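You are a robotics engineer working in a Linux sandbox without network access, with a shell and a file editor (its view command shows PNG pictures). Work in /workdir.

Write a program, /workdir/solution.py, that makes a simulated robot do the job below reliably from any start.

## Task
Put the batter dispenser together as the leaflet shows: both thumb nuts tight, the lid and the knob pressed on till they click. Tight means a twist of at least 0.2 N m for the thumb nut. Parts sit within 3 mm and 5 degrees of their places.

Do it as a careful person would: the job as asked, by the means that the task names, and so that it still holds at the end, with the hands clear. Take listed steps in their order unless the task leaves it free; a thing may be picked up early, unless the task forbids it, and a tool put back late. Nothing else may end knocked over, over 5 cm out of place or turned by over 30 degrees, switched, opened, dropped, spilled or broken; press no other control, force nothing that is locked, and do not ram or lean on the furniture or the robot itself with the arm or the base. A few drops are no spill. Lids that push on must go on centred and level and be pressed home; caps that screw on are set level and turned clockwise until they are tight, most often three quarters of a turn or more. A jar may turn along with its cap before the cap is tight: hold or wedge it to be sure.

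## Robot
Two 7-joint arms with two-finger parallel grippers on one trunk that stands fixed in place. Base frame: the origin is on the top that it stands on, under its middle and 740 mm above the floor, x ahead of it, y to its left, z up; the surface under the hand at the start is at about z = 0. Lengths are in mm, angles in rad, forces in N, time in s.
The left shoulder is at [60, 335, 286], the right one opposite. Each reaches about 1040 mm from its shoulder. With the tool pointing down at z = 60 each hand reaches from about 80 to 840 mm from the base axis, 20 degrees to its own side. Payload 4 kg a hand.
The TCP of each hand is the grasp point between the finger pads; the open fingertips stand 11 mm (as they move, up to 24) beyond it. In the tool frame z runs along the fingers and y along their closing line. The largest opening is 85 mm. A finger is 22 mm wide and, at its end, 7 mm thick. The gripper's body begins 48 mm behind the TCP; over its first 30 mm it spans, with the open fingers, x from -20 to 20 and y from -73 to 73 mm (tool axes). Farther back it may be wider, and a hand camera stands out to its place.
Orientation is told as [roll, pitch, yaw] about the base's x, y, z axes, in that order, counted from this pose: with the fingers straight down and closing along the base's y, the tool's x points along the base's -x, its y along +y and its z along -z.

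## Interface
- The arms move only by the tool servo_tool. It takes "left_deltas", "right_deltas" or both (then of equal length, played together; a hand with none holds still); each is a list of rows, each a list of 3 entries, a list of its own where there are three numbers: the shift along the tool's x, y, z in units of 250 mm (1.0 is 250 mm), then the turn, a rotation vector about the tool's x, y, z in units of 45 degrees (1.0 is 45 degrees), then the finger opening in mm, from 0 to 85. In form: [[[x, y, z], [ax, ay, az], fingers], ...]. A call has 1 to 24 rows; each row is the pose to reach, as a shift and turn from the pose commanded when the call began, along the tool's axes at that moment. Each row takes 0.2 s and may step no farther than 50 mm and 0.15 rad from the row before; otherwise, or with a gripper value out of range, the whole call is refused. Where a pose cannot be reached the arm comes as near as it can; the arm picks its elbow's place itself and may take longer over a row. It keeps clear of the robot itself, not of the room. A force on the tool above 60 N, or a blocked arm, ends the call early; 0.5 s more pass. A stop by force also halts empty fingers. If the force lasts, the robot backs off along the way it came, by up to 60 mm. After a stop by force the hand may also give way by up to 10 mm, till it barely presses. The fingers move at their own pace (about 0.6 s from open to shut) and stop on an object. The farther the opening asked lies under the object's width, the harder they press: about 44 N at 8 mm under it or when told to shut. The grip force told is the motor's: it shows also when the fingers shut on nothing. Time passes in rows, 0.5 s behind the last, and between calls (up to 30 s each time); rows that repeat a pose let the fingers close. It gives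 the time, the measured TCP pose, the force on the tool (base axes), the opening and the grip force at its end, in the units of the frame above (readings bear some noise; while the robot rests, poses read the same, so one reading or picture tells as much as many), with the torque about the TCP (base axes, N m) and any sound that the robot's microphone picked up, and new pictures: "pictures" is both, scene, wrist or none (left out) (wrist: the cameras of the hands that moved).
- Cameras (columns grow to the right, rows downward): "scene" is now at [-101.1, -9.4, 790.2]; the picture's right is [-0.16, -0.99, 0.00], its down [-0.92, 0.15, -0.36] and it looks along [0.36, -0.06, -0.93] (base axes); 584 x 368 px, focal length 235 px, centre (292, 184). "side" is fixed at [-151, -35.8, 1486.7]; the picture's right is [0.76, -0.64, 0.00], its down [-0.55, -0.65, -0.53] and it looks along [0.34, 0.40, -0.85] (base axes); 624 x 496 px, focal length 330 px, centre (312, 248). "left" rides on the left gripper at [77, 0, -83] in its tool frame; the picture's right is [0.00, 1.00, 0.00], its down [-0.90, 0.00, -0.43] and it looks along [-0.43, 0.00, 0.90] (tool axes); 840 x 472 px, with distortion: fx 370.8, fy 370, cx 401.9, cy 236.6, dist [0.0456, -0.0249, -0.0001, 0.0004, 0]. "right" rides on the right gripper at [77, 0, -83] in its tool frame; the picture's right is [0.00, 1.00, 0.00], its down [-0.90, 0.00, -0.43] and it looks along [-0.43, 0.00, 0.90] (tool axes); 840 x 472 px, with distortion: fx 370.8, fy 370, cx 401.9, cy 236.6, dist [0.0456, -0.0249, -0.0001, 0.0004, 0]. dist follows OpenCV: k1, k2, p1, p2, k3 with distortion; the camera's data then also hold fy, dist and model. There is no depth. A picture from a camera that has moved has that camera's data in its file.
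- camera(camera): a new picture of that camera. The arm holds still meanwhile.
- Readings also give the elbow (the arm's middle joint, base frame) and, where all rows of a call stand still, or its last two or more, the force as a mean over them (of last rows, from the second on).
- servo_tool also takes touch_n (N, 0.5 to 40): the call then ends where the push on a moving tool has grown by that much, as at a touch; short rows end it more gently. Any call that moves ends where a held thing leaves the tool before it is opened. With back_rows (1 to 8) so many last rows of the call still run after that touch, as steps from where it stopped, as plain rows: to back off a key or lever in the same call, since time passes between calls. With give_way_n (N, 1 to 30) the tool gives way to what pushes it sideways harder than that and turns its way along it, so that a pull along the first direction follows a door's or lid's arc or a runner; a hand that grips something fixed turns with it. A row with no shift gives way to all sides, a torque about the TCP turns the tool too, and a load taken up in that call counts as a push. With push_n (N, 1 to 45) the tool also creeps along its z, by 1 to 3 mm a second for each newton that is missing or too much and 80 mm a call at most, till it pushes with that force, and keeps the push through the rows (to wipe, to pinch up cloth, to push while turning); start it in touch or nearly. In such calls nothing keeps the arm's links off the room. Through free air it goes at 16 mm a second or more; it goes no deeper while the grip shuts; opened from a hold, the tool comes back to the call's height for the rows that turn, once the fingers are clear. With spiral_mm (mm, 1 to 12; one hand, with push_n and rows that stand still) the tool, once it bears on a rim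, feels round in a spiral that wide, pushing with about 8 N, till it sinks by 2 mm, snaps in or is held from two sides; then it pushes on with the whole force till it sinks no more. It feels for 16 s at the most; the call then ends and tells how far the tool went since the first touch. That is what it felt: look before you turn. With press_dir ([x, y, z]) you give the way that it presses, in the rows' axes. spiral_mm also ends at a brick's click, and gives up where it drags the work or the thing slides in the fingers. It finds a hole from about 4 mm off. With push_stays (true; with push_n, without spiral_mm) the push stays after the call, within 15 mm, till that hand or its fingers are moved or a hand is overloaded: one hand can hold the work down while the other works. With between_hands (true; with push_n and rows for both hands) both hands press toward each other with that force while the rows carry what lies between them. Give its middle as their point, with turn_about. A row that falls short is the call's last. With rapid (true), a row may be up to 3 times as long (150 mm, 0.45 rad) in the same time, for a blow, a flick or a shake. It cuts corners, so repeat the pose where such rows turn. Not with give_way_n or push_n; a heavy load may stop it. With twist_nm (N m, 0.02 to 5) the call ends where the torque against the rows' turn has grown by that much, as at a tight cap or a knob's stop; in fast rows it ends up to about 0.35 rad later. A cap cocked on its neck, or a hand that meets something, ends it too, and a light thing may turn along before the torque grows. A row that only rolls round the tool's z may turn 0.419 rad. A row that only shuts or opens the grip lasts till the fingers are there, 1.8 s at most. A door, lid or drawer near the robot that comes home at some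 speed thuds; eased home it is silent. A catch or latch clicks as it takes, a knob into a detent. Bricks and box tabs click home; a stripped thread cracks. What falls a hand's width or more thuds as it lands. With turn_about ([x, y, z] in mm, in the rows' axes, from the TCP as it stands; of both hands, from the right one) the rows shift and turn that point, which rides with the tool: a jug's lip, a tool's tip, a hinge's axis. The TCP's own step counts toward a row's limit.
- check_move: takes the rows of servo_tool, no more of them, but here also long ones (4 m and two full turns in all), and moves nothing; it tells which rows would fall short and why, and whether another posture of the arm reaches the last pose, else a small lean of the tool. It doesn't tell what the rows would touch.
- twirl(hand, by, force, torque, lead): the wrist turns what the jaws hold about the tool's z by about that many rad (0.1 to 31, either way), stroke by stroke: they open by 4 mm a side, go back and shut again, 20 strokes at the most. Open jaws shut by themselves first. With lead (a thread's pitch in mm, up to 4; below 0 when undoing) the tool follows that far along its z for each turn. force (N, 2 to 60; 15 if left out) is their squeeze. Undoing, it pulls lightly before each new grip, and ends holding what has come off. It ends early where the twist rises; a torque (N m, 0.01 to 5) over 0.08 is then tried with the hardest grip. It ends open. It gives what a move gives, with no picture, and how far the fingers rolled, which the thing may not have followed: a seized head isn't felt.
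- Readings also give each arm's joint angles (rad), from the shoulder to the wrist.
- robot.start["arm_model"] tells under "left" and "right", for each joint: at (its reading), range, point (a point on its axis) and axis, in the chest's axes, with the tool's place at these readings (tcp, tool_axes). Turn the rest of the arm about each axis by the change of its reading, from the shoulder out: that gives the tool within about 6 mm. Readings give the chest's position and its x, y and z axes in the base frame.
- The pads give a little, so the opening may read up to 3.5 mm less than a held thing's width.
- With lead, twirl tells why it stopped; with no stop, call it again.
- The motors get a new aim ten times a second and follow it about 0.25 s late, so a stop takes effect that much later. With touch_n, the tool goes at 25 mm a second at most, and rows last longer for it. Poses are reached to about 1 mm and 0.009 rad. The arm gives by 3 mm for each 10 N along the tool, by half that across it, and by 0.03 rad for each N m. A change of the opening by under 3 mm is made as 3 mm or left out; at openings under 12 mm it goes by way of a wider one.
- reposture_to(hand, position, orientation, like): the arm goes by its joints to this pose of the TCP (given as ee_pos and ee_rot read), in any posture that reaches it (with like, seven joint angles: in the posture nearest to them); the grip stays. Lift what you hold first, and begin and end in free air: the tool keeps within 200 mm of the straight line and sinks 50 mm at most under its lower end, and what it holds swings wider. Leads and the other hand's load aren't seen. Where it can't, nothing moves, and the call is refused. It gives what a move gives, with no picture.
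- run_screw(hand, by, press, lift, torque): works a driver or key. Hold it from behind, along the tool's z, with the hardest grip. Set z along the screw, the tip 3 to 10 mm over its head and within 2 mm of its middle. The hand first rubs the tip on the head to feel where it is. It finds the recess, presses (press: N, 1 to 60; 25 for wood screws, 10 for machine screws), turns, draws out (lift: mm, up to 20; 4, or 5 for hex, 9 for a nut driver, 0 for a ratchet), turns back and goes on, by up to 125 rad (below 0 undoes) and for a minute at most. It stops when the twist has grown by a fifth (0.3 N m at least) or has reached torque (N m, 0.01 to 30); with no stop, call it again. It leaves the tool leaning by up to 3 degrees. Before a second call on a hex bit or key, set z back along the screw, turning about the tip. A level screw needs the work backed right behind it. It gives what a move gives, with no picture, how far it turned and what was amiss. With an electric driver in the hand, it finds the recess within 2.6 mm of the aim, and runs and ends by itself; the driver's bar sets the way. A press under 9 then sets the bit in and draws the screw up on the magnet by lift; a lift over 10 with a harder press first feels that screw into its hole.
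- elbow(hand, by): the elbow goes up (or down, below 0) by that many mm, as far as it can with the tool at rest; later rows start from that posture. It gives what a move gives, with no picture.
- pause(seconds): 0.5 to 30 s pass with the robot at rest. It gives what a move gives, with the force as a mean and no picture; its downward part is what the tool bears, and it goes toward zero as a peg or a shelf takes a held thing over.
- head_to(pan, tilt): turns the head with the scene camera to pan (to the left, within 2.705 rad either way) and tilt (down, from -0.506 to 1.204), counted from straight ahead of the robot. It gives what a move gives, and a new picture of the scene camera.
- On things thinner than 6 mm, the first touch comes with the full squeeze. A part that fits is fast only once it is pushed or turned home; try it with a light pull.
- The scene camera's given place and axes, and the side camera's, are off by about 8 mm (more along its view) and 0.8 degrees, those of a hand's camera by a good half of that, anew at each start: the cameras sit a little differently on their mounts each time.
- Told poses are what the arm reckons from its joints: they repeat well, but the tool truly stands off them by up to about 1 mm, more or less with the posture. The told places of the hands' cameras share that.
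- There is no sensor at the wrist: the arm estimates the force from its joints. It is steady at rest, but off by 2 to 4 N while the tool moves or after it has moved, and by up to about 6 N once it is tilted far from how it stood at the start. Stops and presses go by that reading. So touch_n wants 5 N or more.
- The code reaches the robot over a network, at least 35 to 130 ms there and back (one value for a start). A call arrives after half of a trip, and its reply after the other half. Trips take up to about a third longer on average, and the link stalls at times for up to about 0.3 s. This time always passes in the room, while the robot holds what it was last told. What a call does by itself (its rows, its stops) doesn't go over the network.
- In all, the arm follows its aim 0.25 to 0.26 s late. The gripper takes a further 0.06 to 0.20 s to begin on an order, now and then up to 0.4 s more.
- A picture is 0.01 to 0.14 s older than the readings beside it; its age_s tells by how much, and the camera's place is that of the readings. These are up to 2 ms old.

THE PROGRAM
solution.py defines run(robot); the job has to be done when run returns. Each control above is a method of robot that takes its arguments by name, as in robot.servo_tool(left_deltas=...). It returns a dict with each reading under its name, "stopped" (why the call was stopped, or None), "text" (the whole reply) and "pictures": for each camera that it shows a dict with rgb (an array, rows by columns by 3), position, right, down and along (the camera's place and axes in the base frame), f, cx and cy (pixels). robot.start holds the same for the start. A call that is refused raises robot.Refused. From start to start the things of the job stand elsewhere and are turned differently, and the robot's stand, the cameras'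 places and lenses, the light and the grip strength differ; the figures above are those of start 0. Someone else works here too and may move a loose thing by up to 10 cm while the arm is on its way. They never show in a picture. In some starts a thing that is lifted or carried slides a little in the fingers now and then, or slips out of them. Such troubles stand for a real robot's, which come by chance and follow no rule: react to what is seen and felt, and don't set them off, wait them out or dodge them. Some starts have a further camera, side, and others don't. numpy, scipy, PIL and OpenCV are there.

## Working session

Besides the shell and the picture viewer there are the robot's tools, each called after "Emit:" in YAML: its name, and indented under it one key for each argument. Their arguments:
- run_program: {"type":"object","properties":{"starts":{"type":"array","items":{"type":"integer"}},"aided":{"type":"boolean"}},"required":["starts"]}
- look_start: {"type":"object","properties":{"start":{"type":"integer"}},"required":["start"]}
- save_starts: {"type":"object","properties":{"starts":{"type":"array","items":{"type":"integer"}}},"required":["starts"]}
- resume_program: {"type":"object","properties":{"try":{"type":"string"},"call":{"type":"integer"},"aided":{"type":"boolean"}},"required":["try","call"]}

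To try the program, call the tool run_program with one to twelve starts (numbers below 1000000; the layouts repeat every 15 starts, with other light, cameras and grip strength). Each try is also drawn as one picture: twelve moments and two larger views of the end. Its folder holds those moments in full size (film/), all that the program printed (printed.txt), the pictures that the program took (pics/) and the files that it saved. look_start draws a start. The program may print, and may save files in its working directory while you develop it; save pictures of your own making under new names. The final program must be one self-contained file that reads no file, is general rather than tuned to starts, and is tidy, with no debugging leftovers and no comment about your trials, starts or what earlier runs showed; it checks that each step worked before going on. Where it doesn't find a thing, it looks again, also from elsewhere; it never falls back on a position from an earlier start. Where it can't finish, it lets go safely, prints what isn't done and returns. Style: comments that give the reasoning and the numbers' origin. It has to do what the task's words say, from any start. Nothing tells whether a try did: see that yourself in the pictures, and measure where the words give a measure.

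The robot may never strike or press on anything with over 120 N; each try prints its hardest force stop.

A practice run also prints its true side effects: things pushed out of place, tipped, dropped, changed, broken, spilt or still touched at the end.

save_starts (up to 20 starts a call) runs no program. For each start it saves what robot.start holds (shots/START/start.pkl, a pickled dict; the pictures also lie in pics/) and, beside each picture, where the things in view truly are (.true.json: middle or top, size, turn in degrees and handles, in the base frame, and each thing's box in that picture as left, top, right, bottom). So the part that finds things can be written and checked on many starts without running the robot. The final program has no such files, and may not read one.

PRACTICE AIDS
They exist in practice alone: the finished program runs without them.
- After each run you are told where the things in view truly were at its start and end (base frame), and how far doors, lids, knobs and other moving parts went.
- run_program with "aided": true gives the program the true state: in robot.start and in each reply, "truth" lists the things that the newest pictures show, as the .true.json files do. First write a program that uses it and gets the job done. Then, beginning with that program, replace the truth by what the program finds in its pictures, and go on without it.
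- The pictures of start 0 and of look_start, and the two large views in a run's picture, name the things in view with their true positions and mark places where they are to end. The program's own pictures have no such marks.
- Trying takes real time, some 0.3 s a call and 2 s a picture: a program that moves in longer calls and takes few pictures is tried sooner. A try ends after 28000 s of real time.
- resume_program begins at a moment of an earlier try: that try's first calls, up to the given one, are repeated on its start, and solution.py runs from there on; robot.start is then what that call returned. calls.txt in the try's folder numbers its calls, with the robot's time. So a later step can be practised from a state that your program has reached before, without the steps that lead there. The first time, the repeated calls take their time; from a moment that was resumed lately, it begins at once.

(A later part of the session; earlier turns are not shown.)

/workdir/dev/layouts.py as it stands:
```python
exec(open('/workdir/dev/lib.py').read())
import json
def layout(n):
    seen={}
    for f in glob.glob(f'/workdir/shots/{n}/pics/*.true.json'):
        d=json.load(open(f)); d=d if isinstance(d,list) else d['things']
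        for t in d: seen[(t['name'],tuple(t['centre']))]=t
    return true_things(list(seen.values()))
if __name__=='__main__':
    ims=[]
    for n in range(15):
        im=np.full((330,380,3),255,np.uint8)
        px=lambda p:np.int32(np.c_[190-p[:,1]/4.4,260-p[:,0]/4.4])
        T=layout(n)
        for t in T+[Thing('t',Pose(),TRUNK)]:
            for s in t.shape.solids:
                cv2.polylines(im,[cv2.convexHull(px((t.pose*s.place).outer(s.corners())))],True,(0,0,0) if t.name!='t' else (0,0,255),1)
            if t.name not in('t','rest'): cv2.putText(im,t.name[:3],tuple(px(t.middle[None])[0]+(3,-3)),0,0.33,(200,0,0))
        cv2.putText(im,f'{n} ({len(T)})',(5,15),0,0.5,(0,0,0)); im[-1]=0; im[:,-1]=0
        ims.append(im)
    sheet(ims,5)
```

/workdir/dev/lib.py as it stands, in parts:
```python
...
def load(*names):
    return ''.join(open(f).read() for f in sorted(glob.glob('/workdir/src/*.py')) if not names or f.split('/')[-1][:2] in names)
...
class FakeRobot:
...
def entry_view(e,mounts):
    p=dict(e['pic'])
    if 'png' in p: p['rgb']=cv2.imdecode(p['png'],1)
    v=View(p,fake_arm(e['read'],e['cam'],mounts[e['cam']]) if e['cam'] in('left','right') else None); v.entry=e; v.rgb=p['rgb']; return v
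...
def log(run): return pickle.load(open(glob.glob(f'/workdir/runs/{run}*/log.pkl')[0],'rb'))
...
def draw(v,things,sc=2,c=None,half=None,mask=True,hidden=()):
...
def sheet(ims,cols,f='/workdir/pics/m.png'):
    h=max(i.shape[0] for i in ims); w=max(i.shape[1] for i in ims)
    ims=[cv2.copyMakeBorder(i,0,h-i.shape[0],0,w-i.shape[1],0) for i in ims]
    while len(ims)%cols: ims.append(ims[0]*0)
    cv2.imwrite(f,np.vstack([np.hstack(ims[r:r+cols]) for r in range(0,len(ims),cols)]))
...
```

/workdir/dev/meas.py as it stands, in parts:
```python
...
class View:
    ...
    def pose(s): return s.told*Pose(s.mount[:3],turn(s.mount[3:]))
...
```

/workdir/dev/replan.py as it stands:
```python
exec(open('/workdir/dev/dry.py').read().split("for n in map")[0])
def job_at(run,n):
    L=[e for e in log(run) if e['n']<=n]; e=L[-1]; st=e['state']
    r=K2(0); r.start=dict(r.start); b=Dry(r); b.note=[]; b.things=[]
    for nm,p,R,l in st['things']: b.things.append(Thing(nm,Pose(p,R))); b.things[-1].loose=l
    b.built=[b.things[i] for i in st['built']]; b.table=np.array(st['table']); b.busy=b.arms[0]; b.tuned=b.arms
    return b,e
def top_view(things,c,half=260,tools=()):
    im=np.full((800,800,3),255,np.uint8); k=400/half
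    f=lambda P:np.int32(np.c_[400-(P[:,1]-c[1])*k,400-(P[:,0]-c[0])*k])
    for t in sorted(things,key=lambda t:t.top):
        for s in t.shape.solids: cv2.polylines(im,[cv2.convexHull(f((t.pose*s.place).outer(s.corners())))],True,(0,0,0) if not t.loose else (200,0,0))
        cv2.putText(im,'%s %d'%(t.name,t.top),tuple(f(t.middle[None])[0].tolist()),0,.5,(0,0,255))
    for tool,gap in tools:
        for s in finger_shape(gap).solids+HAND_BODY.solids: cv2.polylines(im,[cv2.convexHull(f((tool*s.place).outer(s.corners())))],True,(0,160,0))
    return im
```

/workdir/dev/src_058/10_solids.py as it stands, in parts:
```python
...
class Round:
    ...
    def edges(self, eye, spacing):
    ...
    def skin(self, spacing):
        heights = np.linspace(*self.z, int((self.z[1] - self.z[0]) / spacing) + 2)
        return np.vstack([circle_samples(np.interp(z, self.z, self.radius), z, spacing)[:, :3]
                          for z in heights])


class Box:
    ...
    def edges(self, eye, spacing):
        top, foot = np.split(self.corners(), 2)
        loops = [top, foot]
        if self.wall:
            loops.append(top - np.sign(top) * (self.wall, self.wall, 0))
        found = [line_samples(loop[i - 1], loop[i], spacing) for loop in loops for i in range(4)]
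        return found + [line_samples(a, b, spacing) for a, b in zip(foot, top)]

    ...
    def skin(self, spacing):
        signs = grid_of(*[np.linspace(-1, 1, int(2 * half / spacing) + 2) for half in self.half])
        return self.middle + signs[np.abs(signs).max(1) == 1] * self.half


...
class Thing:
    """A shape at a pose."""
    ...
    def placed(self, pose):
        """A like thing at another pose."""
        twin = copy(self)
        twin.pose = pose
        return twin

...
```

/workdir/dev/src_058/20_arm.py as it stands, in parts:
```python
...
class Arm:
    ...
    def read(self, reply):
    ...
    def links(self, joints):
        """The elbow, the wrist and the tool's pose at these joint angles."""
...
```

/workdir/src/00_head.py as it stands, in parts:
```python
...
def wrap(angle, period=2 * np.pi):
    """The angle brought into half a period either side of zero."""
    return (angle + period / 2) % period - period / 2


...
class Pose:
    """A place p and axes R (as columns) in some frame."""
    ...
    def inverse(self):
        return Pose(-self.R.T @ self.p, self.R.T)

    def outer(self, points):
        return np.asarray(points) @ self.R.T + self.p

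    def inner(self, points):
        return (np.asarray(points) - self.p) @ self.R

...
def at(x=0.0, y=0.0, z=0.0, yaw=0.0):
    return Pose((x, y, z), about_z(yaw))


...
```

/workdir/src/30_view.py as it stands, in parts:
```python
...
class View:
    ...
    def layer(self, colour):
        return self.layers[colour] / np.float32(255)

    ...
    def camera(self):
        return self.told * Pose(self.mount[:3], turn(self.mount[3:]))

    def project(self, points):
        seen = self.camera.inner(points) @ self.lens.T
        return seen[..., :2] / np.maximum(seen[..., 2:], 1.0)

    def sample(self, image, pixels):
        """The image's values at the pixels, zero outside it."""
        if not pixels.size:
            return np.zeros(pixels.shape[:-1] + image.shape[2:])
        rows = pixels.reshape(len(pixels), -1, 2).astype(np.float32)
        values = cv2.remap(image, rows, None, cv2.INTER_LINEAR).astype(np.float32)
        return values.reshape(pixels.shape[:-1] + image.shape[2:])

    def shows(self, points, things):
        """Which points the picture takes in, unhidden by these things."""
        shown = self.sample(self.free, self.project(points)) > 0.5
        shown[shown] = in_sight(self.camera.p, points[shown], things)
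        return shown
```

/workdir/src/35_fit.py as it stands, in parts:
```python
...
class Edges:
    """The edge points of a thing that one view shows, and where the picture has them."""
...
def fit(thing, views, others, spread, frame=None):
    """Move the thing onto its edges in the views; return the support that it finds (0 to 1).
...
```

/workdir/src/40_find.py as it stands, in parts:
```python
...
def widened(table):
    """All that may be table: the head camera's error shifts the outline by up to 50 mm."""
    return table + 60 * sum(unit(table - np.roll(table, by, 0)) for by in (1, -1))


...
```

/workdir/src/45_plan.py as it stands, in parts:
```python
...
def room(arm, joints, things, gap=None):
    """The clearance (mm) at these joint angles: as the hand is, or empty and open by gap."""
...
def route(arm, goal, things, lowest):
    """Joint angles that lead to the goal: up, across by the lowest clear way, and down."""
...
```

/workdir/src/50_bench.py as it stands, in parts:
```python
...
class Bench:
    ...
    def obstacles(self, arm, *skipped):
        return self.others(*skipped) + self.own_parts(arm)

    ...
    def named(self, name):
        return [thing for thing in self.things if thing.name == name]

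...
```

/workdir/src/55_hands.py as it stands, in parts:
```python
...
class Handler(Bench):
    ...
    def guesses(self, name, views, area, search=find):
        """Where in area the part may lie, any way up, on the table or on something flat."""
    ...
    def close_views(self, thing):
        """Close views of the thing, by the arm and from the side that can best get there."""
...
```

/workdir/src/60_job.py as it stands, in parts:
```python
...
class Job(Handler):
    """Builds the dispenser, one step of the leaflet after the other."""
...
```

```bash
cd /workdir && sed -n 1,40p dev/dry.py | cut -c1-220; cat > /tmp/r.py <<'E'
exec(open('/workdir/dev/replan.py').read())
b,e=job_at('069',551); st=e['state']; M={k:np.array(x) for k,x in st['mounts'].items()}
L=log('069'); ns=[471,472,474,476,484,492,493,494,495,496,497,500,502,503,504,505,509,510,511,512,513,514,518,519,522,524,525,528,532,533,534,544,545,546,550,551]
for x in L:
    if x['n'] in ns: print(x['n'],x['cam'],np.round(x['read'][x['cam']+'_ee_pos']))
E
python /tmp/r.py
```

```text
exec(open('/workdir/dev/lib.py').read()); exec(open('/workdir/dev/kin.py').read())
src=open('/workdir/dev/layouts.py').read().split('\n',1)[1].split("if __name__")[0]; exec(src)
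View=lambda *a:None
def full_layout(n):
    T=layout(n); N=[t.name for t in T]; g=lambda k:T[N.index(k)]
    if 'rest' not in N: T.append(Thing('rest',g('bridge').pose.raised(-14)))
    if 'block' not in N: T.append(Thing('block',g('rod').pose*at(-45)))
    if 'leaflet' not in N: T.append(Thing('leaflet',at(172,52,0,np.radians(89))))
    if 'spring' not in N: T.append(Thing('spring',g('block').pose*at(-30,-80)))
    return T
class Dry(Job):
    def confirm(s,*a): pass
    def check_load(s,a,v): pass
    def sight_base(s,a,v): return s.named(a.base)[0].pose
    def tighten(s,a,b): s.let_go(b)
    def press(s,a,b): s.let_go(b)
    def carry_over(s,arm):
        p=arm.load.pose; super().carry_over(arm); s.note.append('%s%d/%d'%('^' if apart(p,arm.load.pose)>1 else '_',arm.load.bottom,apart(arm.load.pose,s.named('stand')[0].pose)))
    def take(s,part,plan):
        s.note.append('%s:%s%s'%(part.name[:3],plan.arm.side[0],round(np.degrees(np.pi-plan.hold.tilt)) or '')); s.robot.width=GRIPS[part.name].width
        return super().take(part,plan)
    def let_go(s,a): s.robot.width=0; super().let_go(a)
def fit(*a,**k): return 1
def calibrate(*a): pass
class K2(Kin):
    width=0
    def servo_tool(s,**kw):
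        d=super().servo_tool(**kw); k='left' if 'left_deltas' in kw else 'right'
        if not s.d[k+'_finger_gap']>s.width: d[k+'_finger_gap']=s.d[k+'_finger_gap']=s.width
        d[k+'_grip_force']=s.d[k+'_grip_force']=40
        return d
for n in map(int,sys.argv[1:]):
    r=K2(n); b=Dry(r); b.note=[]; t=time.time()
    table_outline=lambda v:disc(np.array([380,0.]),600)
    b.open_up(); b.things=full_layout(n); b.busy=b.arms[0]
    for st in STEPS:
        try: b.do(st)
        except Trouble as e:
            b.note.append('FAIL %s %s'%(st.part,e)); break
    print(n,' '.join(b.note),r.swings,round(r.path),'%.0fs'%(time.time()-t),flush=True)
471 left [336. 213. 379.]
472 left [475. 155. 370.]
474 left [455. 545. 370.]
476 left [598. 276. 378.]
484 right [438. 260. 391.]
492 left [578. 381.  87.]
493 left [613. 290.  85.]
494 left [610. 296. 113.]
495 left [573. 385. 112.]
496 left [590. 352. 107.]
497 left [620. 262. 107.]
500 left [491. 656. 378.]
502 left [599. 357. 380.]
503 left [509. 352. 370.]
504 left [497. 219. 369.]
505 left [583. 196. 379.]
509 left [462. 542.  89.]
510 left [523. 618.  89.]
511 left [544. 637.  88.]
512 left [482. 561.  89.]
513 left [503. 594.  88.]
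514 left [458. 489.  89.]
518 left [408. 742. 379.]
519 left [516. 621. 378.]
522 left [313. 492. 379.]
524 left [581. 474. 379.]
525 left [734. 517. 391.]
528 left [303. 153. 379.]
532 left [ 240. -178.  379.]
533 left [211. -94. 370.]
534 left [  78. -120.  369.]
544 right [383. 103. 379.]
545 right [240. 180. 380.]
546 right [294. 330. 390.]
550 right [ 79. 120. 370.]
551 right [ 72. -31. 379.]
```

```bash
cd /workdir && cat > /tmp/r.py <<'E'
exec(open('/workdir/dev/lib.py').read())
L=log('069'); e=[x for x in L if x['n']==551][0]; st=e['state']; M={k:np.array(x) for k,x in st['mounts'].items()}
ns=[471,472,474,476,484,500,502,503,504,505,518,519,522,524,525,528,532,533,534,544,545,546,550,551]
views=[entry_view(x,M) for x in L if x['n'] in ns]
read=dict(e['read'],text='',stopped=None)
job=Job(FakeRobot(read)); job.things=[]
for nm,p,R,l in st['things']: job.things.append(Thing(nm,Pose(p,R))); job.things[-1].loose=l
job.table=np.array(st['table']); job.busy=job.arms[1]
G=job.guesses('rod',views,widened(job.table))
for s,g in G[:8]: print('%.2f'%s,np.round(g.middle),np.degrees(g.pose.tilt).round())
pickle.dump([(s,g.pose.p,g.pose.R) for s,g in G[:8]],open('/tmp/G.pkl','wb'))
print([(t.name,t.loose,round(t.top)) for t in job.things])
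E
python /tmp/r.py
```

```text
0.64 [593. 335.   8.] 87.0
0.59 [594. 334.   8.] 87.0
0.42 [194. 434.  34.] 90.0
0.42 [225. 406.  34.] 90.0
0.41 [224. 409.  19.] 90.0
0.40 [221. 412.  20.] 103.0
0.39 [187. 440.  19.] 77.0
0.39 [228. 407.  19.] 77.0
[('rest', True, 14), ('stand', True, 95), ('leaflet', False, 265), ('hopper', False, 204), ('lid', True, 33), ('bridge', False, 86), ('strainer', False, 182), ('tray', False, 34), ('grid', False, 48), ('nozzle', False, 120), ('ring', False, 104), ('knob', True, 28), ('nut', False, 104), ('nut', False, 104), ('spring', True, 32), ('block', True, 30)]
```

```bash
cd /workdir && sed -n 36,70p src/15_shapes.py; cat > /tmp/r.py <<'E'
exec(open('/workdir/dev/lib.py').read())
L=log('069'); e=[x for x in L if x['n']==551][0]; st=e['state']
read=dict(e['read'],text='',stopped=None)
job=Job(FakeRobot(read)); job.things=[]
for nm,p,R,l in st['things']: job.things.append(Thing(nm,Pose(p,R))); job.things[-1].loose=l
job.table=np.array(st['table']); job.busy=job.arms[1]
G=pickle.load(open('/tmp/G.pkl','rb'))
class Stop(Exception): pass
job.use=lambda a:None
def trav(arm,goal):
    r=route(arm,goal,job.obstacles(arm),83)
    print(arm.side,[ (np.round(q,2),np.round(arm.links(q)[2].p)) for q in r])
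    lf=job.named('leaflet')[0]; tl=Thing('leaflet',at(335,591,0,np.radians(-130)))
    for s in np.linspace(0,1,21):
        q=r[0]+s*(r[1]-r[0]); t=arm.links(q)[2]; print('%.2f'%s,np.round(t.p),np.round(tl.pose.inner(t.p)),'room %.0f true %.0f'%(room(arm,q,[lf]),room(arm,q,[tl])),np.round(q,2))
    raise Stop
job.travel=trav
for s,p,R in G[2:4]:
    try: job.close_views(Thing('rod',Pose(p,R)))
    except Stop: pass
E
python /tmp/r.py
```

```text
# The robot's own parts that stand on the table: the head's mast and both arms' columns.
TRUNK = Shape(
    Round(50, 0, 85), Box(175, 70, 85, 120, place=at(-15)),
    Round(18, 0, 700, place=toward((0, 0, 100), (-110, 0, 790))),
    *[Round(50, 0, 335, place=at(60, y)) for y in (-330, 330)])


def finger_reach(gap):
    """How far the fingertips stand beyond the TCP: 11 mm open, 24 mm shut, on a 57 mm link."""
    return min(24.0, np.sqrt(57.05 ** 2 - (gap / 2 - 5) ** 2) - 32)


@lru_cache(maxsize=None)
def finger_shape(gap):
    """Both fingers with their links, in the tool's frame."""
    tip, solids = finger_reach(gap), []

    def link(side, width, thick, *ends):
        start, end = np.array([(0, side * y, z) for y, z in ends])
        return Box(width, thick, 0, np.linalg.norm(end - start), place=toward(start, end))

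    for side in (-1, 1):
        pad, knuckle = gap / 2, (gap / 2 + 24, tip - 52)
        solids += [link(side, 22, 7, (pad + 3.5, tip - 37.5), (pad + 3.5, tip)),
                   link(side, 22, 14, (pad + 7, tip - 50), (pad + 7, tip - 19)),
                   link(side, 27, 15, (knuckle[0] + 4, tip - 56), (pad + 8, tip - 33)),
                   link(side, 39, 12, (13, -77), (pad + 9, tip - 42)),
                   link(side, 27, 16, (56 + gap / 12, -66 - gap / 4), knuckle)]
    return Shape(*solids)


# The rest of the hand up to the wrist, in the tool's frame: palm, flange, camera and fittings.
HAND_BODY = Shape(
    Box(60, 90, -100, -62), Round(47, -340, -95), Box(55, 46, -120, -70, place=at(82)),
    Box(40, 46, -135, -85, place=at(-55)), Box(45, 95, -185, -140, place=at(62)))
left [(array([-1.3 ,  0.18,  0.  ,  1.42,  0.  ,  1.54, -0.  ]), array([164., 706., 380.])), (array([-0.74, -0.16,  0.  ,  2.19,  0.  ,  1.11,  1.58]), array([218., 475., 252.])), (array([-0.74, -0.16,  0.  ,  2.19,  0.  ,  1.11,  1.58]), array([218., 475., 252.]))]
0.00 [164. 706. 380.] [  22. -205.  380.] room 40 true 40 [-1.3   0.18  0.    1.42  0.    1.54 -0.  ]
0.05 [172. 696. 375.] [  24. -192.  375.] room 40 true 40 [-1.27  0.17  0.    1.46  0.    1.52  0.08]
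0.10 [180. 685. 369.] [  27. -179.  369.] room 40 true 40 [-1.24  0.15  0.    1.5   0.    1.5   0.16]
0.15 [187. 674. 363.] [  31. -167.  363.] room 40 true 40 [-1.22  0.13  0.    1.53  0.    1.48  0.24]
0.20 [194. 663. 357.] [  35. -155.  357.] room 40 true 40 [-1.19  0.11  0.    1.57  0.    1.46  0.32]
0.25 [200. 652. 352.] [  40. -143.  352.] room 40 true 40 [-1.16  0.1   0.    1.61  0.    1.43  0.4 ]
0.30 [205. 641. 346.] [  45. -131.  346.] room 40 true 40 [-1.13  0.08  0.    1.65  0.    1.41  0.47]
0.35 [210. 629. 339.] [  51. -120.  339.] room 40 true 40 [-1.1   0.06  0.    1.69  0.    1.39  0.55]
0.40 [214. 617. 333.] [  57. -109.  333.] room 40 true 40 [-1.08  0.05  0.    1.73  0.    1.37  0.63]
0.45 [218. 606. 327.] [ 64. -99. 327.] room 40 true 40 [-1.05  0.03  0.    1.77  0.    1.35  0.71]
0.50 [221. 594. 321.] [ 71. -89. 321.] room 40 true 40 [-1.02  0.01  0.    1.81  0.    1.33  0.79]
0.55 [224. 581. 314.] [ 79. -79. 314.] room 40 true 40 [-0.99 -0.01  0.    1.84  0.    1.31  0.87]
0.60 [225. 569. 307.] [ 87. -70. 307.] room 40 true 40 [-0.97 -0.02  0.    1.88  0.    1.28  0.95]
0.65 [227. 557. 301.] [ 96. -61. 301.] room 40 true 40 [-0.94 -0.04  0.    1.92  0.    1.26  1.03]
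0.70 [227. 545. 294.] [104. -53. 294.] room 40 true 40 [-0.91 -0.06  0.    1.96  0.    1.24  1.11]
0.75 [227. 533. 287.] [114. -45. 287.] room 40 true 40 [-0.88 -0.08  0.    2.    0.    1.22  1.19]
0.80 [226. 521. 280.] [123. -38. 280.] room 40 true 40 [-0.85 -0.09  0.    2.04  0.    1.2   1.27]
0.85 [225. 509. 273.] [133. -32. 273.] room 40 true 40 [-0.83 -0.11  0.    2.08  0.    1.18  1.35]
0.90 [223. 498. 266.] [143. -26. 266.] room 40 true 40 [-0.8  -0.13  0.    2.12  0.    1.15  1.43]
0.95 [221. 486. 259.] [154. -20. 259.] room 40 true 40 [-0.77 -0.14  0.    2.15  0.    1.13  1.51]
1.00 [218. 475. 252.] [165. -15. 252.] room 31 true 32 [-0.74 -0.16  0.    2.19  0.    1.11  1.58]
left [(array([-1.3 ,  0.18,  0.  ,  1.42,  0.  ,  1.54, -0.  ]), array([164., 706., 380.])), (array([ 0.4 ,  0.07,  0.  ,  1.94,  0.35,  1.5 , -2.42]), array([296., 346., 301.])), (array([ 0.4 ,  0.17,  0.  ,  2.1 ,  0.37,  1.25, -2.52]), array([296., 346., 226.]))]
0.00 [164. 706. 380.] [  22. -205.  380.] room 40 true 40 [-1.3   0.18  0.    1.42  0.    1.54 -0.  ]
0.05 [188. 690. 374.] [  19. -176.  374.] room 40 true 40 [-1.21  0.18  0.    1.44  0.02  1.54 -0.12]
0.10 [209. 672. 369.] [  19. -149.  369.] room 40 true 40 [-1.13  0.17  0.    1.47  0.04  1.54 -0.24]
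0.15 [229. 654. 363.] [  20. -122.  363.] room 40 true 40 [-1.04  0.17  0.    1.5   0.05  1.54 -0.36]
0.20 [246. 634. 358.] [ 24. -96. 358.] room 40 true 40 [-0.96  0.16  0.    1.52  0.07  1.53 -0.49]
0.25 [262. 614. 353.] [ 29. -71. 353.] room 40 true 40 [-0.87  0.15  0.    1.55  0.09  1.53 -0.61]
0.30 [275. 594. 348.] [ 37. -48. 348.] room 40 true 40 [-0.79  0.15  0.    1.58  0.11  1.53 -0.73]
0.35 [286. 573. 344.] [ 45. -25. 344.] room 40 true 40 [-0.7   0.14  0.    1.6   0.13  1.53 -0.85]
0.40 [296. 552. 339.] [ 55.  -5. 339.] room 40 true 40 [-0.62  0.14  0.    1.63  0.14  1.53 -0.97]
0.45 [303. 531. 335.] [ 66.  14. 335.] room 40 true 40 [-0.53  0.13  0.    1.65  0.16  1.52 -1.09]
0.50 [309. 510. 331.] [ 78.  32. 331.] room 39 true 40 [-0.45  0.13  0.    1.68  0.18  1.52 -1.21]
0.55 [313. 490. 327.] [ 91.  48. 327.] room 34 true 34 [-0.36  0.12  0.    1.71  0.2   1.52 -1.33]
0.60 [316. 471. 324.] [104.  62. 324.] room 33 true 33 [-0.28  0.11  0.    1.73  0.21  1.52 -1.46]
0.65 [317. 452. 320.] [118.  75. 320.] room 34 true 33 [-0.19  0.11  0.    1.76  0.23  1.52 -1.58]
0.70 [316. 434. 317.] [132.  86. 317.] room 35 true 35 [-0.11  0.1   0.    1.78  0.25  1.51 -1.7 ]
0.75 [315. 417. 314.] [146.  96. 314.] room 36 true 36 [-0.02  0.1   0.    1.81  0.27  1.51 -1.82]
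0.80 [312. 401. 311.] [160. 105. 311.] room 38 true 37 [ 0.06  0.09  0.    1.84  0.28  1.51 -1.94]
0.85 [309. 386. 308.] [174. 112. 308.] room 40 true 40 [ 0.15  0.08  0.    1.86  0.3   1.51 -2.06]
0.90 [305. 371. 306.] [187. 118. 306.] room 40 true 40 [ 0.23  0.08  0.    1.89  0.32  1.5  -2.18]
0.95 [301. 358. 303.] [200. 123. 303.] room 40 true 40 [ 0.32  0.07  0.    1.91  0.34  1.5  -2.3 ]
1.00 [296. 346. 301.] [213. 127. 301.] room 40 true 40 [ 0.4   0.07  0.    1.94  0.35  1.5  -2.42]
```

```bash
cd /workdir && cat > /tmp/r.py <<'E'
exec(open('/workdir/dev/lib.py').read())
import os
for d in sorted(glob.glob('/workdir/runs/*')):
    cks=sorted(glob.glob(d+'/ck_*.pkl'),key=lambda f:int(f.split('_')[-1][:-4]))
    if not cks or not os.path.exists(d+'/log.pkl') or int(d.split('/')[-1][:3])<30: continue
    first,st=pickle.load(open(cks[0],'rb'))
    if first: continue
    lf=[Pose(p,R) for n,p,R,l in st['things'] if n=='leaflet'][0]
    T=None
    for e in pickle.load(open(d+'/log.pkl','rb')):
        t=[t for t in e['truth'] or [] if t['name']=='leaflet']
        if t: T=t[0]; break
    n=int(d.split('start')[-1])
    print(d.split('/')[-1],'layout',n%15,np.round(lf.p[:2]),round(np.degrees(lf.yaw),1),T and (T['centre'][:2],T['yaw'],'d',round(np.degrees(wrap(lf.yaw-np.radians(T['yaw']))),1),np.round(lf.inner(np.array(T['centre']))[:2])))
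E
python /tmp/r.py
```

```text
032_start101 layout 11 [399. 552.] 47.2 ([403.0, 552.0], 49.0, 'd', np.float64(-1.8), array([ 3., -3.]))
032_start102 layout 12 [424. 536.] 47.0 ([425.0, 539.0], 47.0, 'd', np.float64(-0.0), array([3., 1.]))
032_start103 layout 13 [314. 465.] 38.0 ([317.0, 467.0], 38.0, 'd', np.float64(-0.0), array([ 4., -0.]))
032_start104 layout 14 [388. 500.] 41.4 ([389.0, 502.0], 42.0, 'd', np.float64(-0.6), array([2., 1.]))
039_start104 layout 14 [389. 500.] 41.3 ([389.0, 502.0], 42.0, 'd', np.float64(-0.7), array([2., 2.]))
047_start105 layout 0 [438. 542.] 43.9 ([442.0, 546.0], 44.0, 'd', np.float64(-0.1), array([6., 0.]))
047_start106 layout 1 [381. 530.] 54.1 ([381.0, 531.0], 54.0, 'd', np.float64(0.1), array([1., 0.]))
047_start107 layout 2 [284. 428.] 36.0 ([384.0, 500.0], 36.0, 'd', np.float64(-0.0), array([123.,   0.]))
047_start108 layout 3 [359. 508.] -140.9 ([365.0, 506.0], 38.0, 'd', np.float64(-178.9), array([-3.,  5.]))
047_start109 layout 4 [294. 522.] 50.3 ([294.0, 520.0], 50.0, 'd', np.float64(0.3), array([-2., -1.]))
047_start110 layout 5 [371. 532.] 45.3 ([371.0, 532.0], 45.0, 'd', np.float64(0.3), array([-0., -0.]))
048_start111 layout 6 [252. 528.] 45.4 ([251.0, 529.0], 45.0, 'd', np.float64(0.4), array([-0.,  1.]))
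048_start112 layout 7 [344. 524.] 39.5 ([349.0, 525.0], 39.0, 'd', np.float64(0.5), array([ 4., -3.]))
048_start113 layout 8 [335. 591.] 50.4 ([335.0, 591.0], 50.0, 'd', np.float64(0.4), array([-0.,  0.]))
048_start114 layout 9 [390. 573.] 52.3 ([389.0, 570.0], 52.0, 'd', np.float64(0.3), array([-3., -1.]))
048_start115 layout 10 [171. -38.] 89.0 ([172.0, 52.0], 89.0, 'd', np.float64(-0.0), array([90.,  1.]))
048_start116 layout 11 [407. 556.] 48.6 ([403.0, 551.0], 49.0, 'd', np.float64(-0.4), array([-7., -0.]))
051_start118 layout 13 [317. 467.] 38.4 ([317.0, 467.0], 38.0, 'd', np.float64(0.4), array([ 0., -1.]))
051_start130 layout 10 [171. -38.] 89.1 ([172.0, 52.0], 89.0, 'd', np.float64(0.1), array([91.,  0.]))
052_start118 layout 13 [299. 487.] 37.6 ([317.0, 467.0], 38.0, 'd', np.float64(-0.4), array([  2., -27.]))
052_start130 layout 10 [170.  50.] 89.9 ([172.0, 52.0], 89.0, 'd', np.float64(0.9), array([ 2., -2.]))
052_start135 layout 0 [437. 542.] 43.8 ([442.0, 546.0], 44.0, 'd', np.float64(-0.2), array([ 6., -0.]))
052_start136 layout 1 [376. 528.] 55.1 ([381.0, 531.0], 54.0, 'd', np.float64(1.1), array([ 5., -3.]))
052_start138 layout 3 [363. 507.] 37.9 ([365.0, 506.0], 38.0, 'd', np.float64(-0.1), array([ 1., -2.]))
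052_start141 layout 6 [242. 534.] 45.8 ([251.0, 529.0], 45.0, 'd', np.float64(0.8), array([  2., -10.]))
052_start142 layout 7 [348. 523.] 39.3 ([350.0, 525.0], 39.0, 'd', np.float64(0.3), array([2., 1.]))
052_start143 layout 8 [338. 603.] -128.4 ([335.0, 591.0], 50.0, 'd', np.float64(-178.4), array([11.,  5.]))
052_start144 layout 9 [390. 573.] 52.4 ([389.0, 570.0], 52.0, 'd', np.float64(0.4), array([-3., -1.]))
053_start145 layout 10 [173.  52.] 89.1 ([172.0, 52.0], 89.0, 'd', np.float64(0.1), array([-0.,  1.]))
053_start148 layout 13 [317. 467.] 38.5 ([317.0, 467.0], 38.0, 'd', np.float64(0.5), array([-0.,  0.]))
053_start154 layout 4 [293. 520.] 50.4 ([294.0, 520.0], 50.0, 'd', np.float64(0.4), array([ 1., -1.]))
053_start156 layout 6 [253. 529.] 45.4 ([251.0, 529.0], 45.0, 'd', np.float64(0.4), array([-1.,  1.]))
061_start160 layout 10 [171.  52.] 89.6 ([172.0, 52.0], 89.0, 'd', np.float64(0.6), array([-0., -1.]))
```

```bash
cd /workdir && cat > dev/leaf.py <<'E'
exec(open('/workdir/dev/lib.py').read())
import os
def stock(d):
    """survey views, things, truth of the leaflet"""
    cks=sorted(glob.glob(d+'/ck_*.pkl'),key=lambda f:int(f.split('_')[-1][:-4])); n0=int(cks[0].split('_')[-1][:-4])
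    first,st=pickle.load(open(cks[0],'rb')); assert first==0
    L=pickle.load(open(d+'/log.pkl','rb')); M={k:np.array(x) for k,x in st['mounts'].items()}
    T=[t for e in L for t in e['truth'] or [] if t['name']=='leaflet'][0]
    views=[entry_view(e,M) for e in L if e['n']<=n0 and e['cam']!='scene']
    things=[Thing(n,Pose(p,R)) for n,p,R,l in st['things']]
    return views,things,Thing('leaflet',at(*T['centre'][:2],0,np.radians(T['yaw']))),np.array(st['table'])
E
cat > /tmp/r.py <<'E'
exec(open('/workdir/dev/leaf.py').read())
ims=[]
for r in ('052_start143','047_start107','051_start130','052_start118'):
    views,things,tl,table=stock('/workdir/runs/'+r); lf=[t for t in things if t.name=='leaflet'][0]
    E=sorted(((Edges(v,tl,[]).share,k) for k,v in enumerate(views)),reverse=True); print(r,len(views),[(round(s,2),k) for s,k in E if s>0])
    for s,k in E[:4]:
        v=views[k]; im=draw(v,[lf],sc=1,mask=False)
        P,_=tl.shape.edges(tl.pose.inner(v.camera.p),6); P=tl.pose.outer(P); P=P[v.shows(P,[tl])]
        for u in v.project(P): cv2.circle(im,tuple(np.round(u).astype(int)),1,(0,0,255),-1)
        ims.append(cv2.resize(im,None,fx=.56,fy=.56,interpolation=cv2.INTER_AREA))
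sheet(ims,4)
E
python /tmp/r.py
```

```text
052_start143 15 [(np.float64(0.69), 0), (np.float64(0.63), 1), (np.float64(0.62), 2), (np.float64(0.59), 3), (np.float64(0.54), 4), (np.float64(0.38), 7), (np.float64(0.37), 6), (np.float64(0.34), 11), (np.float64(0.3), 10), (np.float64(0.29), 9), (np.float64(0.23), 12)]
047_start107 15 [(np.float64(0.69), 2), (np.float64(0.67), 0), (np.float64(0.65), 11), (np.float64(0.6), 5), (np.float64(0.57), 1), (np.float64(0.38), 12), (np.float64(0.31), 7), (np.float64(0.3), 10), (np.float64(0.29), 9), (np.float64(0.13), 3)]
051_start130 14 [(np.float64(0.71), 0), (np.float64(0.63), 4), (np.float64(0.62), 9), (np.float64(0.62), 1), (np.float64(0.58), 12), (np.float64(0.57), 3), (np.float64(0.54), 13), (np.float64(0.54), 11), (np.float64(0.45), 2), (np.float64(0.12), 10)]
052_start118 15 [(np.float64(0.85), 2), (np.float64(0.77), 0), (np.float64(0.56), 1), (np.float64(0.52), 6), (np.float64(0.47), 10), (np.float64(0.46), 12), (np.float64(0.41), 4), (np.float64(0.4), 9), (np.float64(0.29), 11)]
```

View /workdir/pics/m.png

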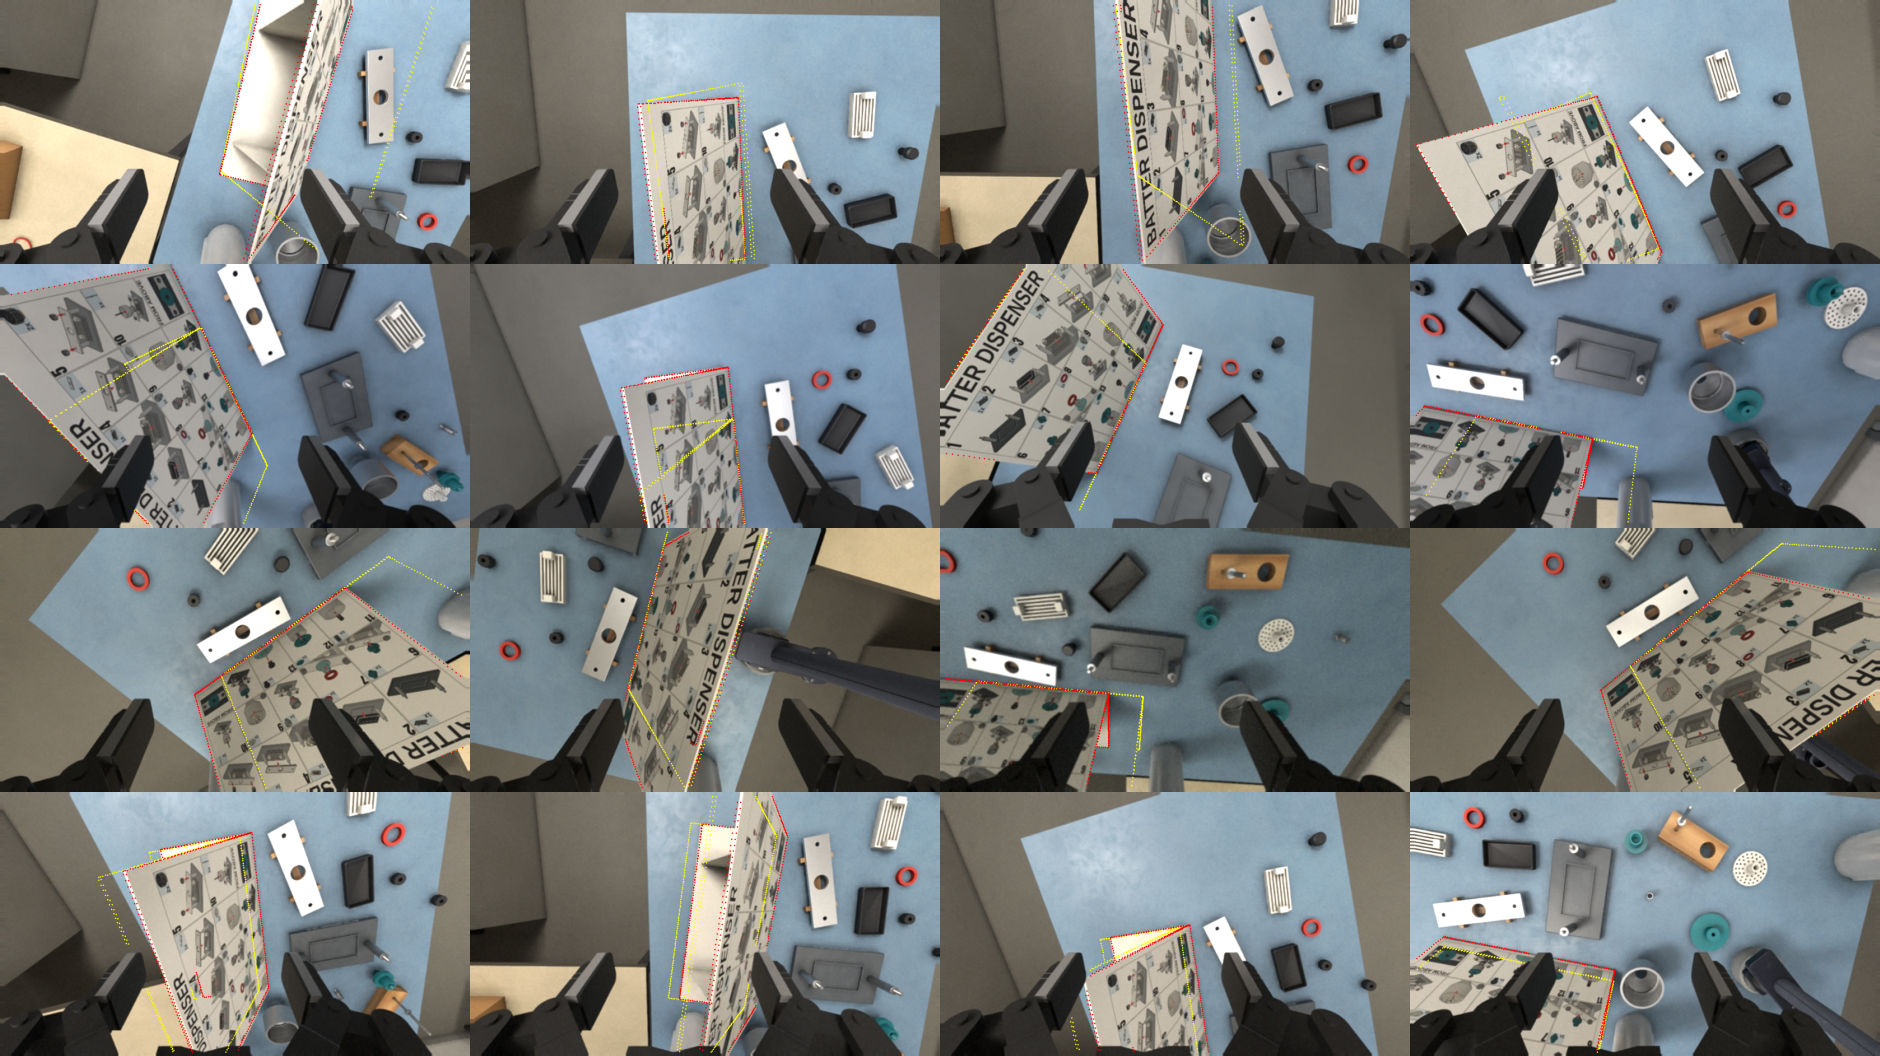

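```bash
cd /workdir && nproc && cat > /tmp/r.py <<'E'
exec(open('/workdir/dev/leaf.py').read())
from multiprocessing import Pool
def one(d):
    try: views,things,tl,table=stock(d)
    except Exception as e: return None
    cv2.setNumThreads(1)
    lf=[t for t in things if t.name=='leaflet'][0]; others=[t for t in things if t is not lf]; t0=time.time(); R=[]
    for x in (-120,-60,0,60,120):
        for yaw in (0,np.pi):
            tw=lf.placed(lf.pose*at(x,0,0,yaw)); s=fit(tw,views,others,(40,40,0,0,0,0.06))
            s=fit(tw,views,others,(10,10,0,0,0,0.02))
            P=tw.pose.outer(tw.shape.skin(20)); a=b=0
            for v in views:
                sh=v.shows(P,others); a+=v.sample(v.layer('table'),v.project(P[sh])).sum(); b+=sh.sum()
            off=tl.pose.inverse()*tw.pose
            R.append((s-2*a/b,s,a/b,off.p[0],off.p[1],np.degrees(off.yaw)))
    R.sort(reverse=True); good=lambda r:abs(r[3])<12 and abs(r[4])<10 and abs(r[5])<3
    f=lambda r:'%.2f/%.3f (%.0f %.0f %.1f)'%r[1:]
    bad=[r for r in R if not good(r)]
    return '%s best %s  rival %s  n_good %d  %.0fs'%(d.split('/')[-1],f(R[0]),f(bad[0]),len(R)-len(bad),time.time()-t0)
D=[d for d in sorted(glob.glob('/workdir/runs/*')) if int(d.split('/')[-1][:3])>=30 and os.path.exists(d+'/log.pkl')]
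with Pool(4) as p:
    for o in p.imap(one,D):
        if o: print(o,flush=True)
E
OMP_NUM_THREADS=1 python /tmp/r.py
```

```text
2
032_start101 best 0.87/0.028 (-0 -1 -0.3)  rival 0.61/0.056 (0 -1 -180.6)  n_good 3  7s
032_start102 best 0.87/0.026 (1 0 0.5)  rival 0.60/0.056 (1 0 -179.7)  n_good 3  7s
032_start103 best 0.85/0.041 (0 -1 0.3)  rival 0.59/0.042 (0 -0 -179.6)  n_good 2  7s
032_start104 best 0.85/0.041 (0 -0 -0.1)  rival 0.65/0.053 (0 0 -180.4)  n_good 3  7s
039_start104 best 0.83/0.042 (0 -0 -0.2)  rival 0.64/0.050 (0 0 -180.3)  n_good 3  7s
047_start105 best 0.84/0.045 (-0 0 0.3)  rival 0.60/0.055 (0 0 -179.9)  n_good 3  7s
047_start106 best 0.85/0.030 (1 -1 0.4)  rival 0.62/0.053 (1 0 -179.5)  n_good 3  7s
047_start107 best 0.86/0.033 (1 0 0.4)  rival 0.68/0.027 (1 1 -179.5)  n_good 2  7s
047_start108 best 0.84/0.028 (-0 0 -0.3)  rival 0.65/0.041 (0 1 -180.4)  n_good 3  14s
047_start109 best 0.84/0.029 (-0 1 0.7)  rival 0.67/0.046 (-1 2 -179.4)  n_good 3  7s
047_start110 best 0.82/0.040 (0 1 0.3)  rival 0.66/0.066 (1 2 -179.8)  n_good 3  16s
048_start111 best 0.79/0.042 (0 -1 0.3)  rival 0.61/0.062 (0 0 -179.8)  n_good 3  7s
048_start112 best 0.84/0.028 (2 0 0.2)  rival 0.69/0.040 (2 1 -180.0)  n_good 3  7s
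048_start113 best 0.85/0.043 (1 0 0.6)  rival 0.61/0.042 (1 2 -179.6)  n_good 3  6s
048_start114 best 0.85/0.031 (0 1 0.5)  rival 0.66/0.082 (0 2 -179.6)  n_good 2  14s
048_start115 best 0.87/0.021 (-1 -1 0.1)  rival 0.60/0.021 (-2 0 -179.8)  n_good 2  8s
048_start116 best 0.86/0.030 (1 0 -0.4)  rival 0.64/0.064 (2 1 -180.3)  n_good 2  14s
051_start118 best 0.83/0.028 (-0 0 0.2)  rival 0.67/0.062 (-0 1 -179.6)  n_good 2  23s
051_start130 best 0.87/0.024 (-0 -1 0.1)  rival 0.57/0.020 (-1 1 -179.8)  n_good 2  8s
052_start118 best 0.83/0.025 (0 0 0.5)  rival 0.67/0.049 (1 1 -179.5)  n_good 3  7s
052_start130 best 0.86/0.025 (-1 -1 0.1)  rival 0.59/0.018 (-1 0 -179.8)  n_good 2  8s
052_start135 best 0.86/0.038 (1 -0 0.2)  rival 0.64/0.049 (2 1 -179.8)  n_good 2  7s
052_start136 best 0.86/0.033 (0 1 0.5)  rival 0.63/0.053 (0 1 -179.5)  n_good 3  7s
052_start138 best 0.84/0.032 (-0 0 -0.1)  rival 0.65/0.049 (1 1 -180.3)  n_good 3  7s
052_start141 best 0.79/0.035 (0 -0 0.3)  rival 0.59/0.033 (0 1 -179.9)  n_good 3  7s
052_start142 best 0.85/0.032 (-0 -0 0.2)  rival 0.67/0.042 (0 1 -180.0)  n_good 3  16s
052_start143 best 0.82/0.032 (1 0 0.5)  rival 0.63/0.082 (55 1 0.5)  n_good 2  7s
052_start144 best 0.85/0.040 (1 0 0.5)  rival 0.62/0.058 (2 1 -179.6)  n_good 3  8s
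053_start145 best 0.88/0.019 (-0 -1 0.1)  rival 0.59/0.020 (-0 -0 -179.9)  n_good 2  6s
053_start148 best 0.86/0.035 (0 1 0.4)  rival 0.67/0.060 (0 1 -179.6)  n_good 3  7s
053_start154 best 0.85/0.027 (0 0 0.4)  rival 0.64/0.028 (-0 1 -179.5)  n_good 3  7s
053_start156 best 0.81/0.028 (1 -1 0.4)  rival 0.60/0.030 (1 1 -179.5)  n_good 3  6s
061_start160 best 0.84/0.030 (-0 0 0.3)  rival 0.58/0.027 (-0 1 -179.6)  n_good 2  3s
```

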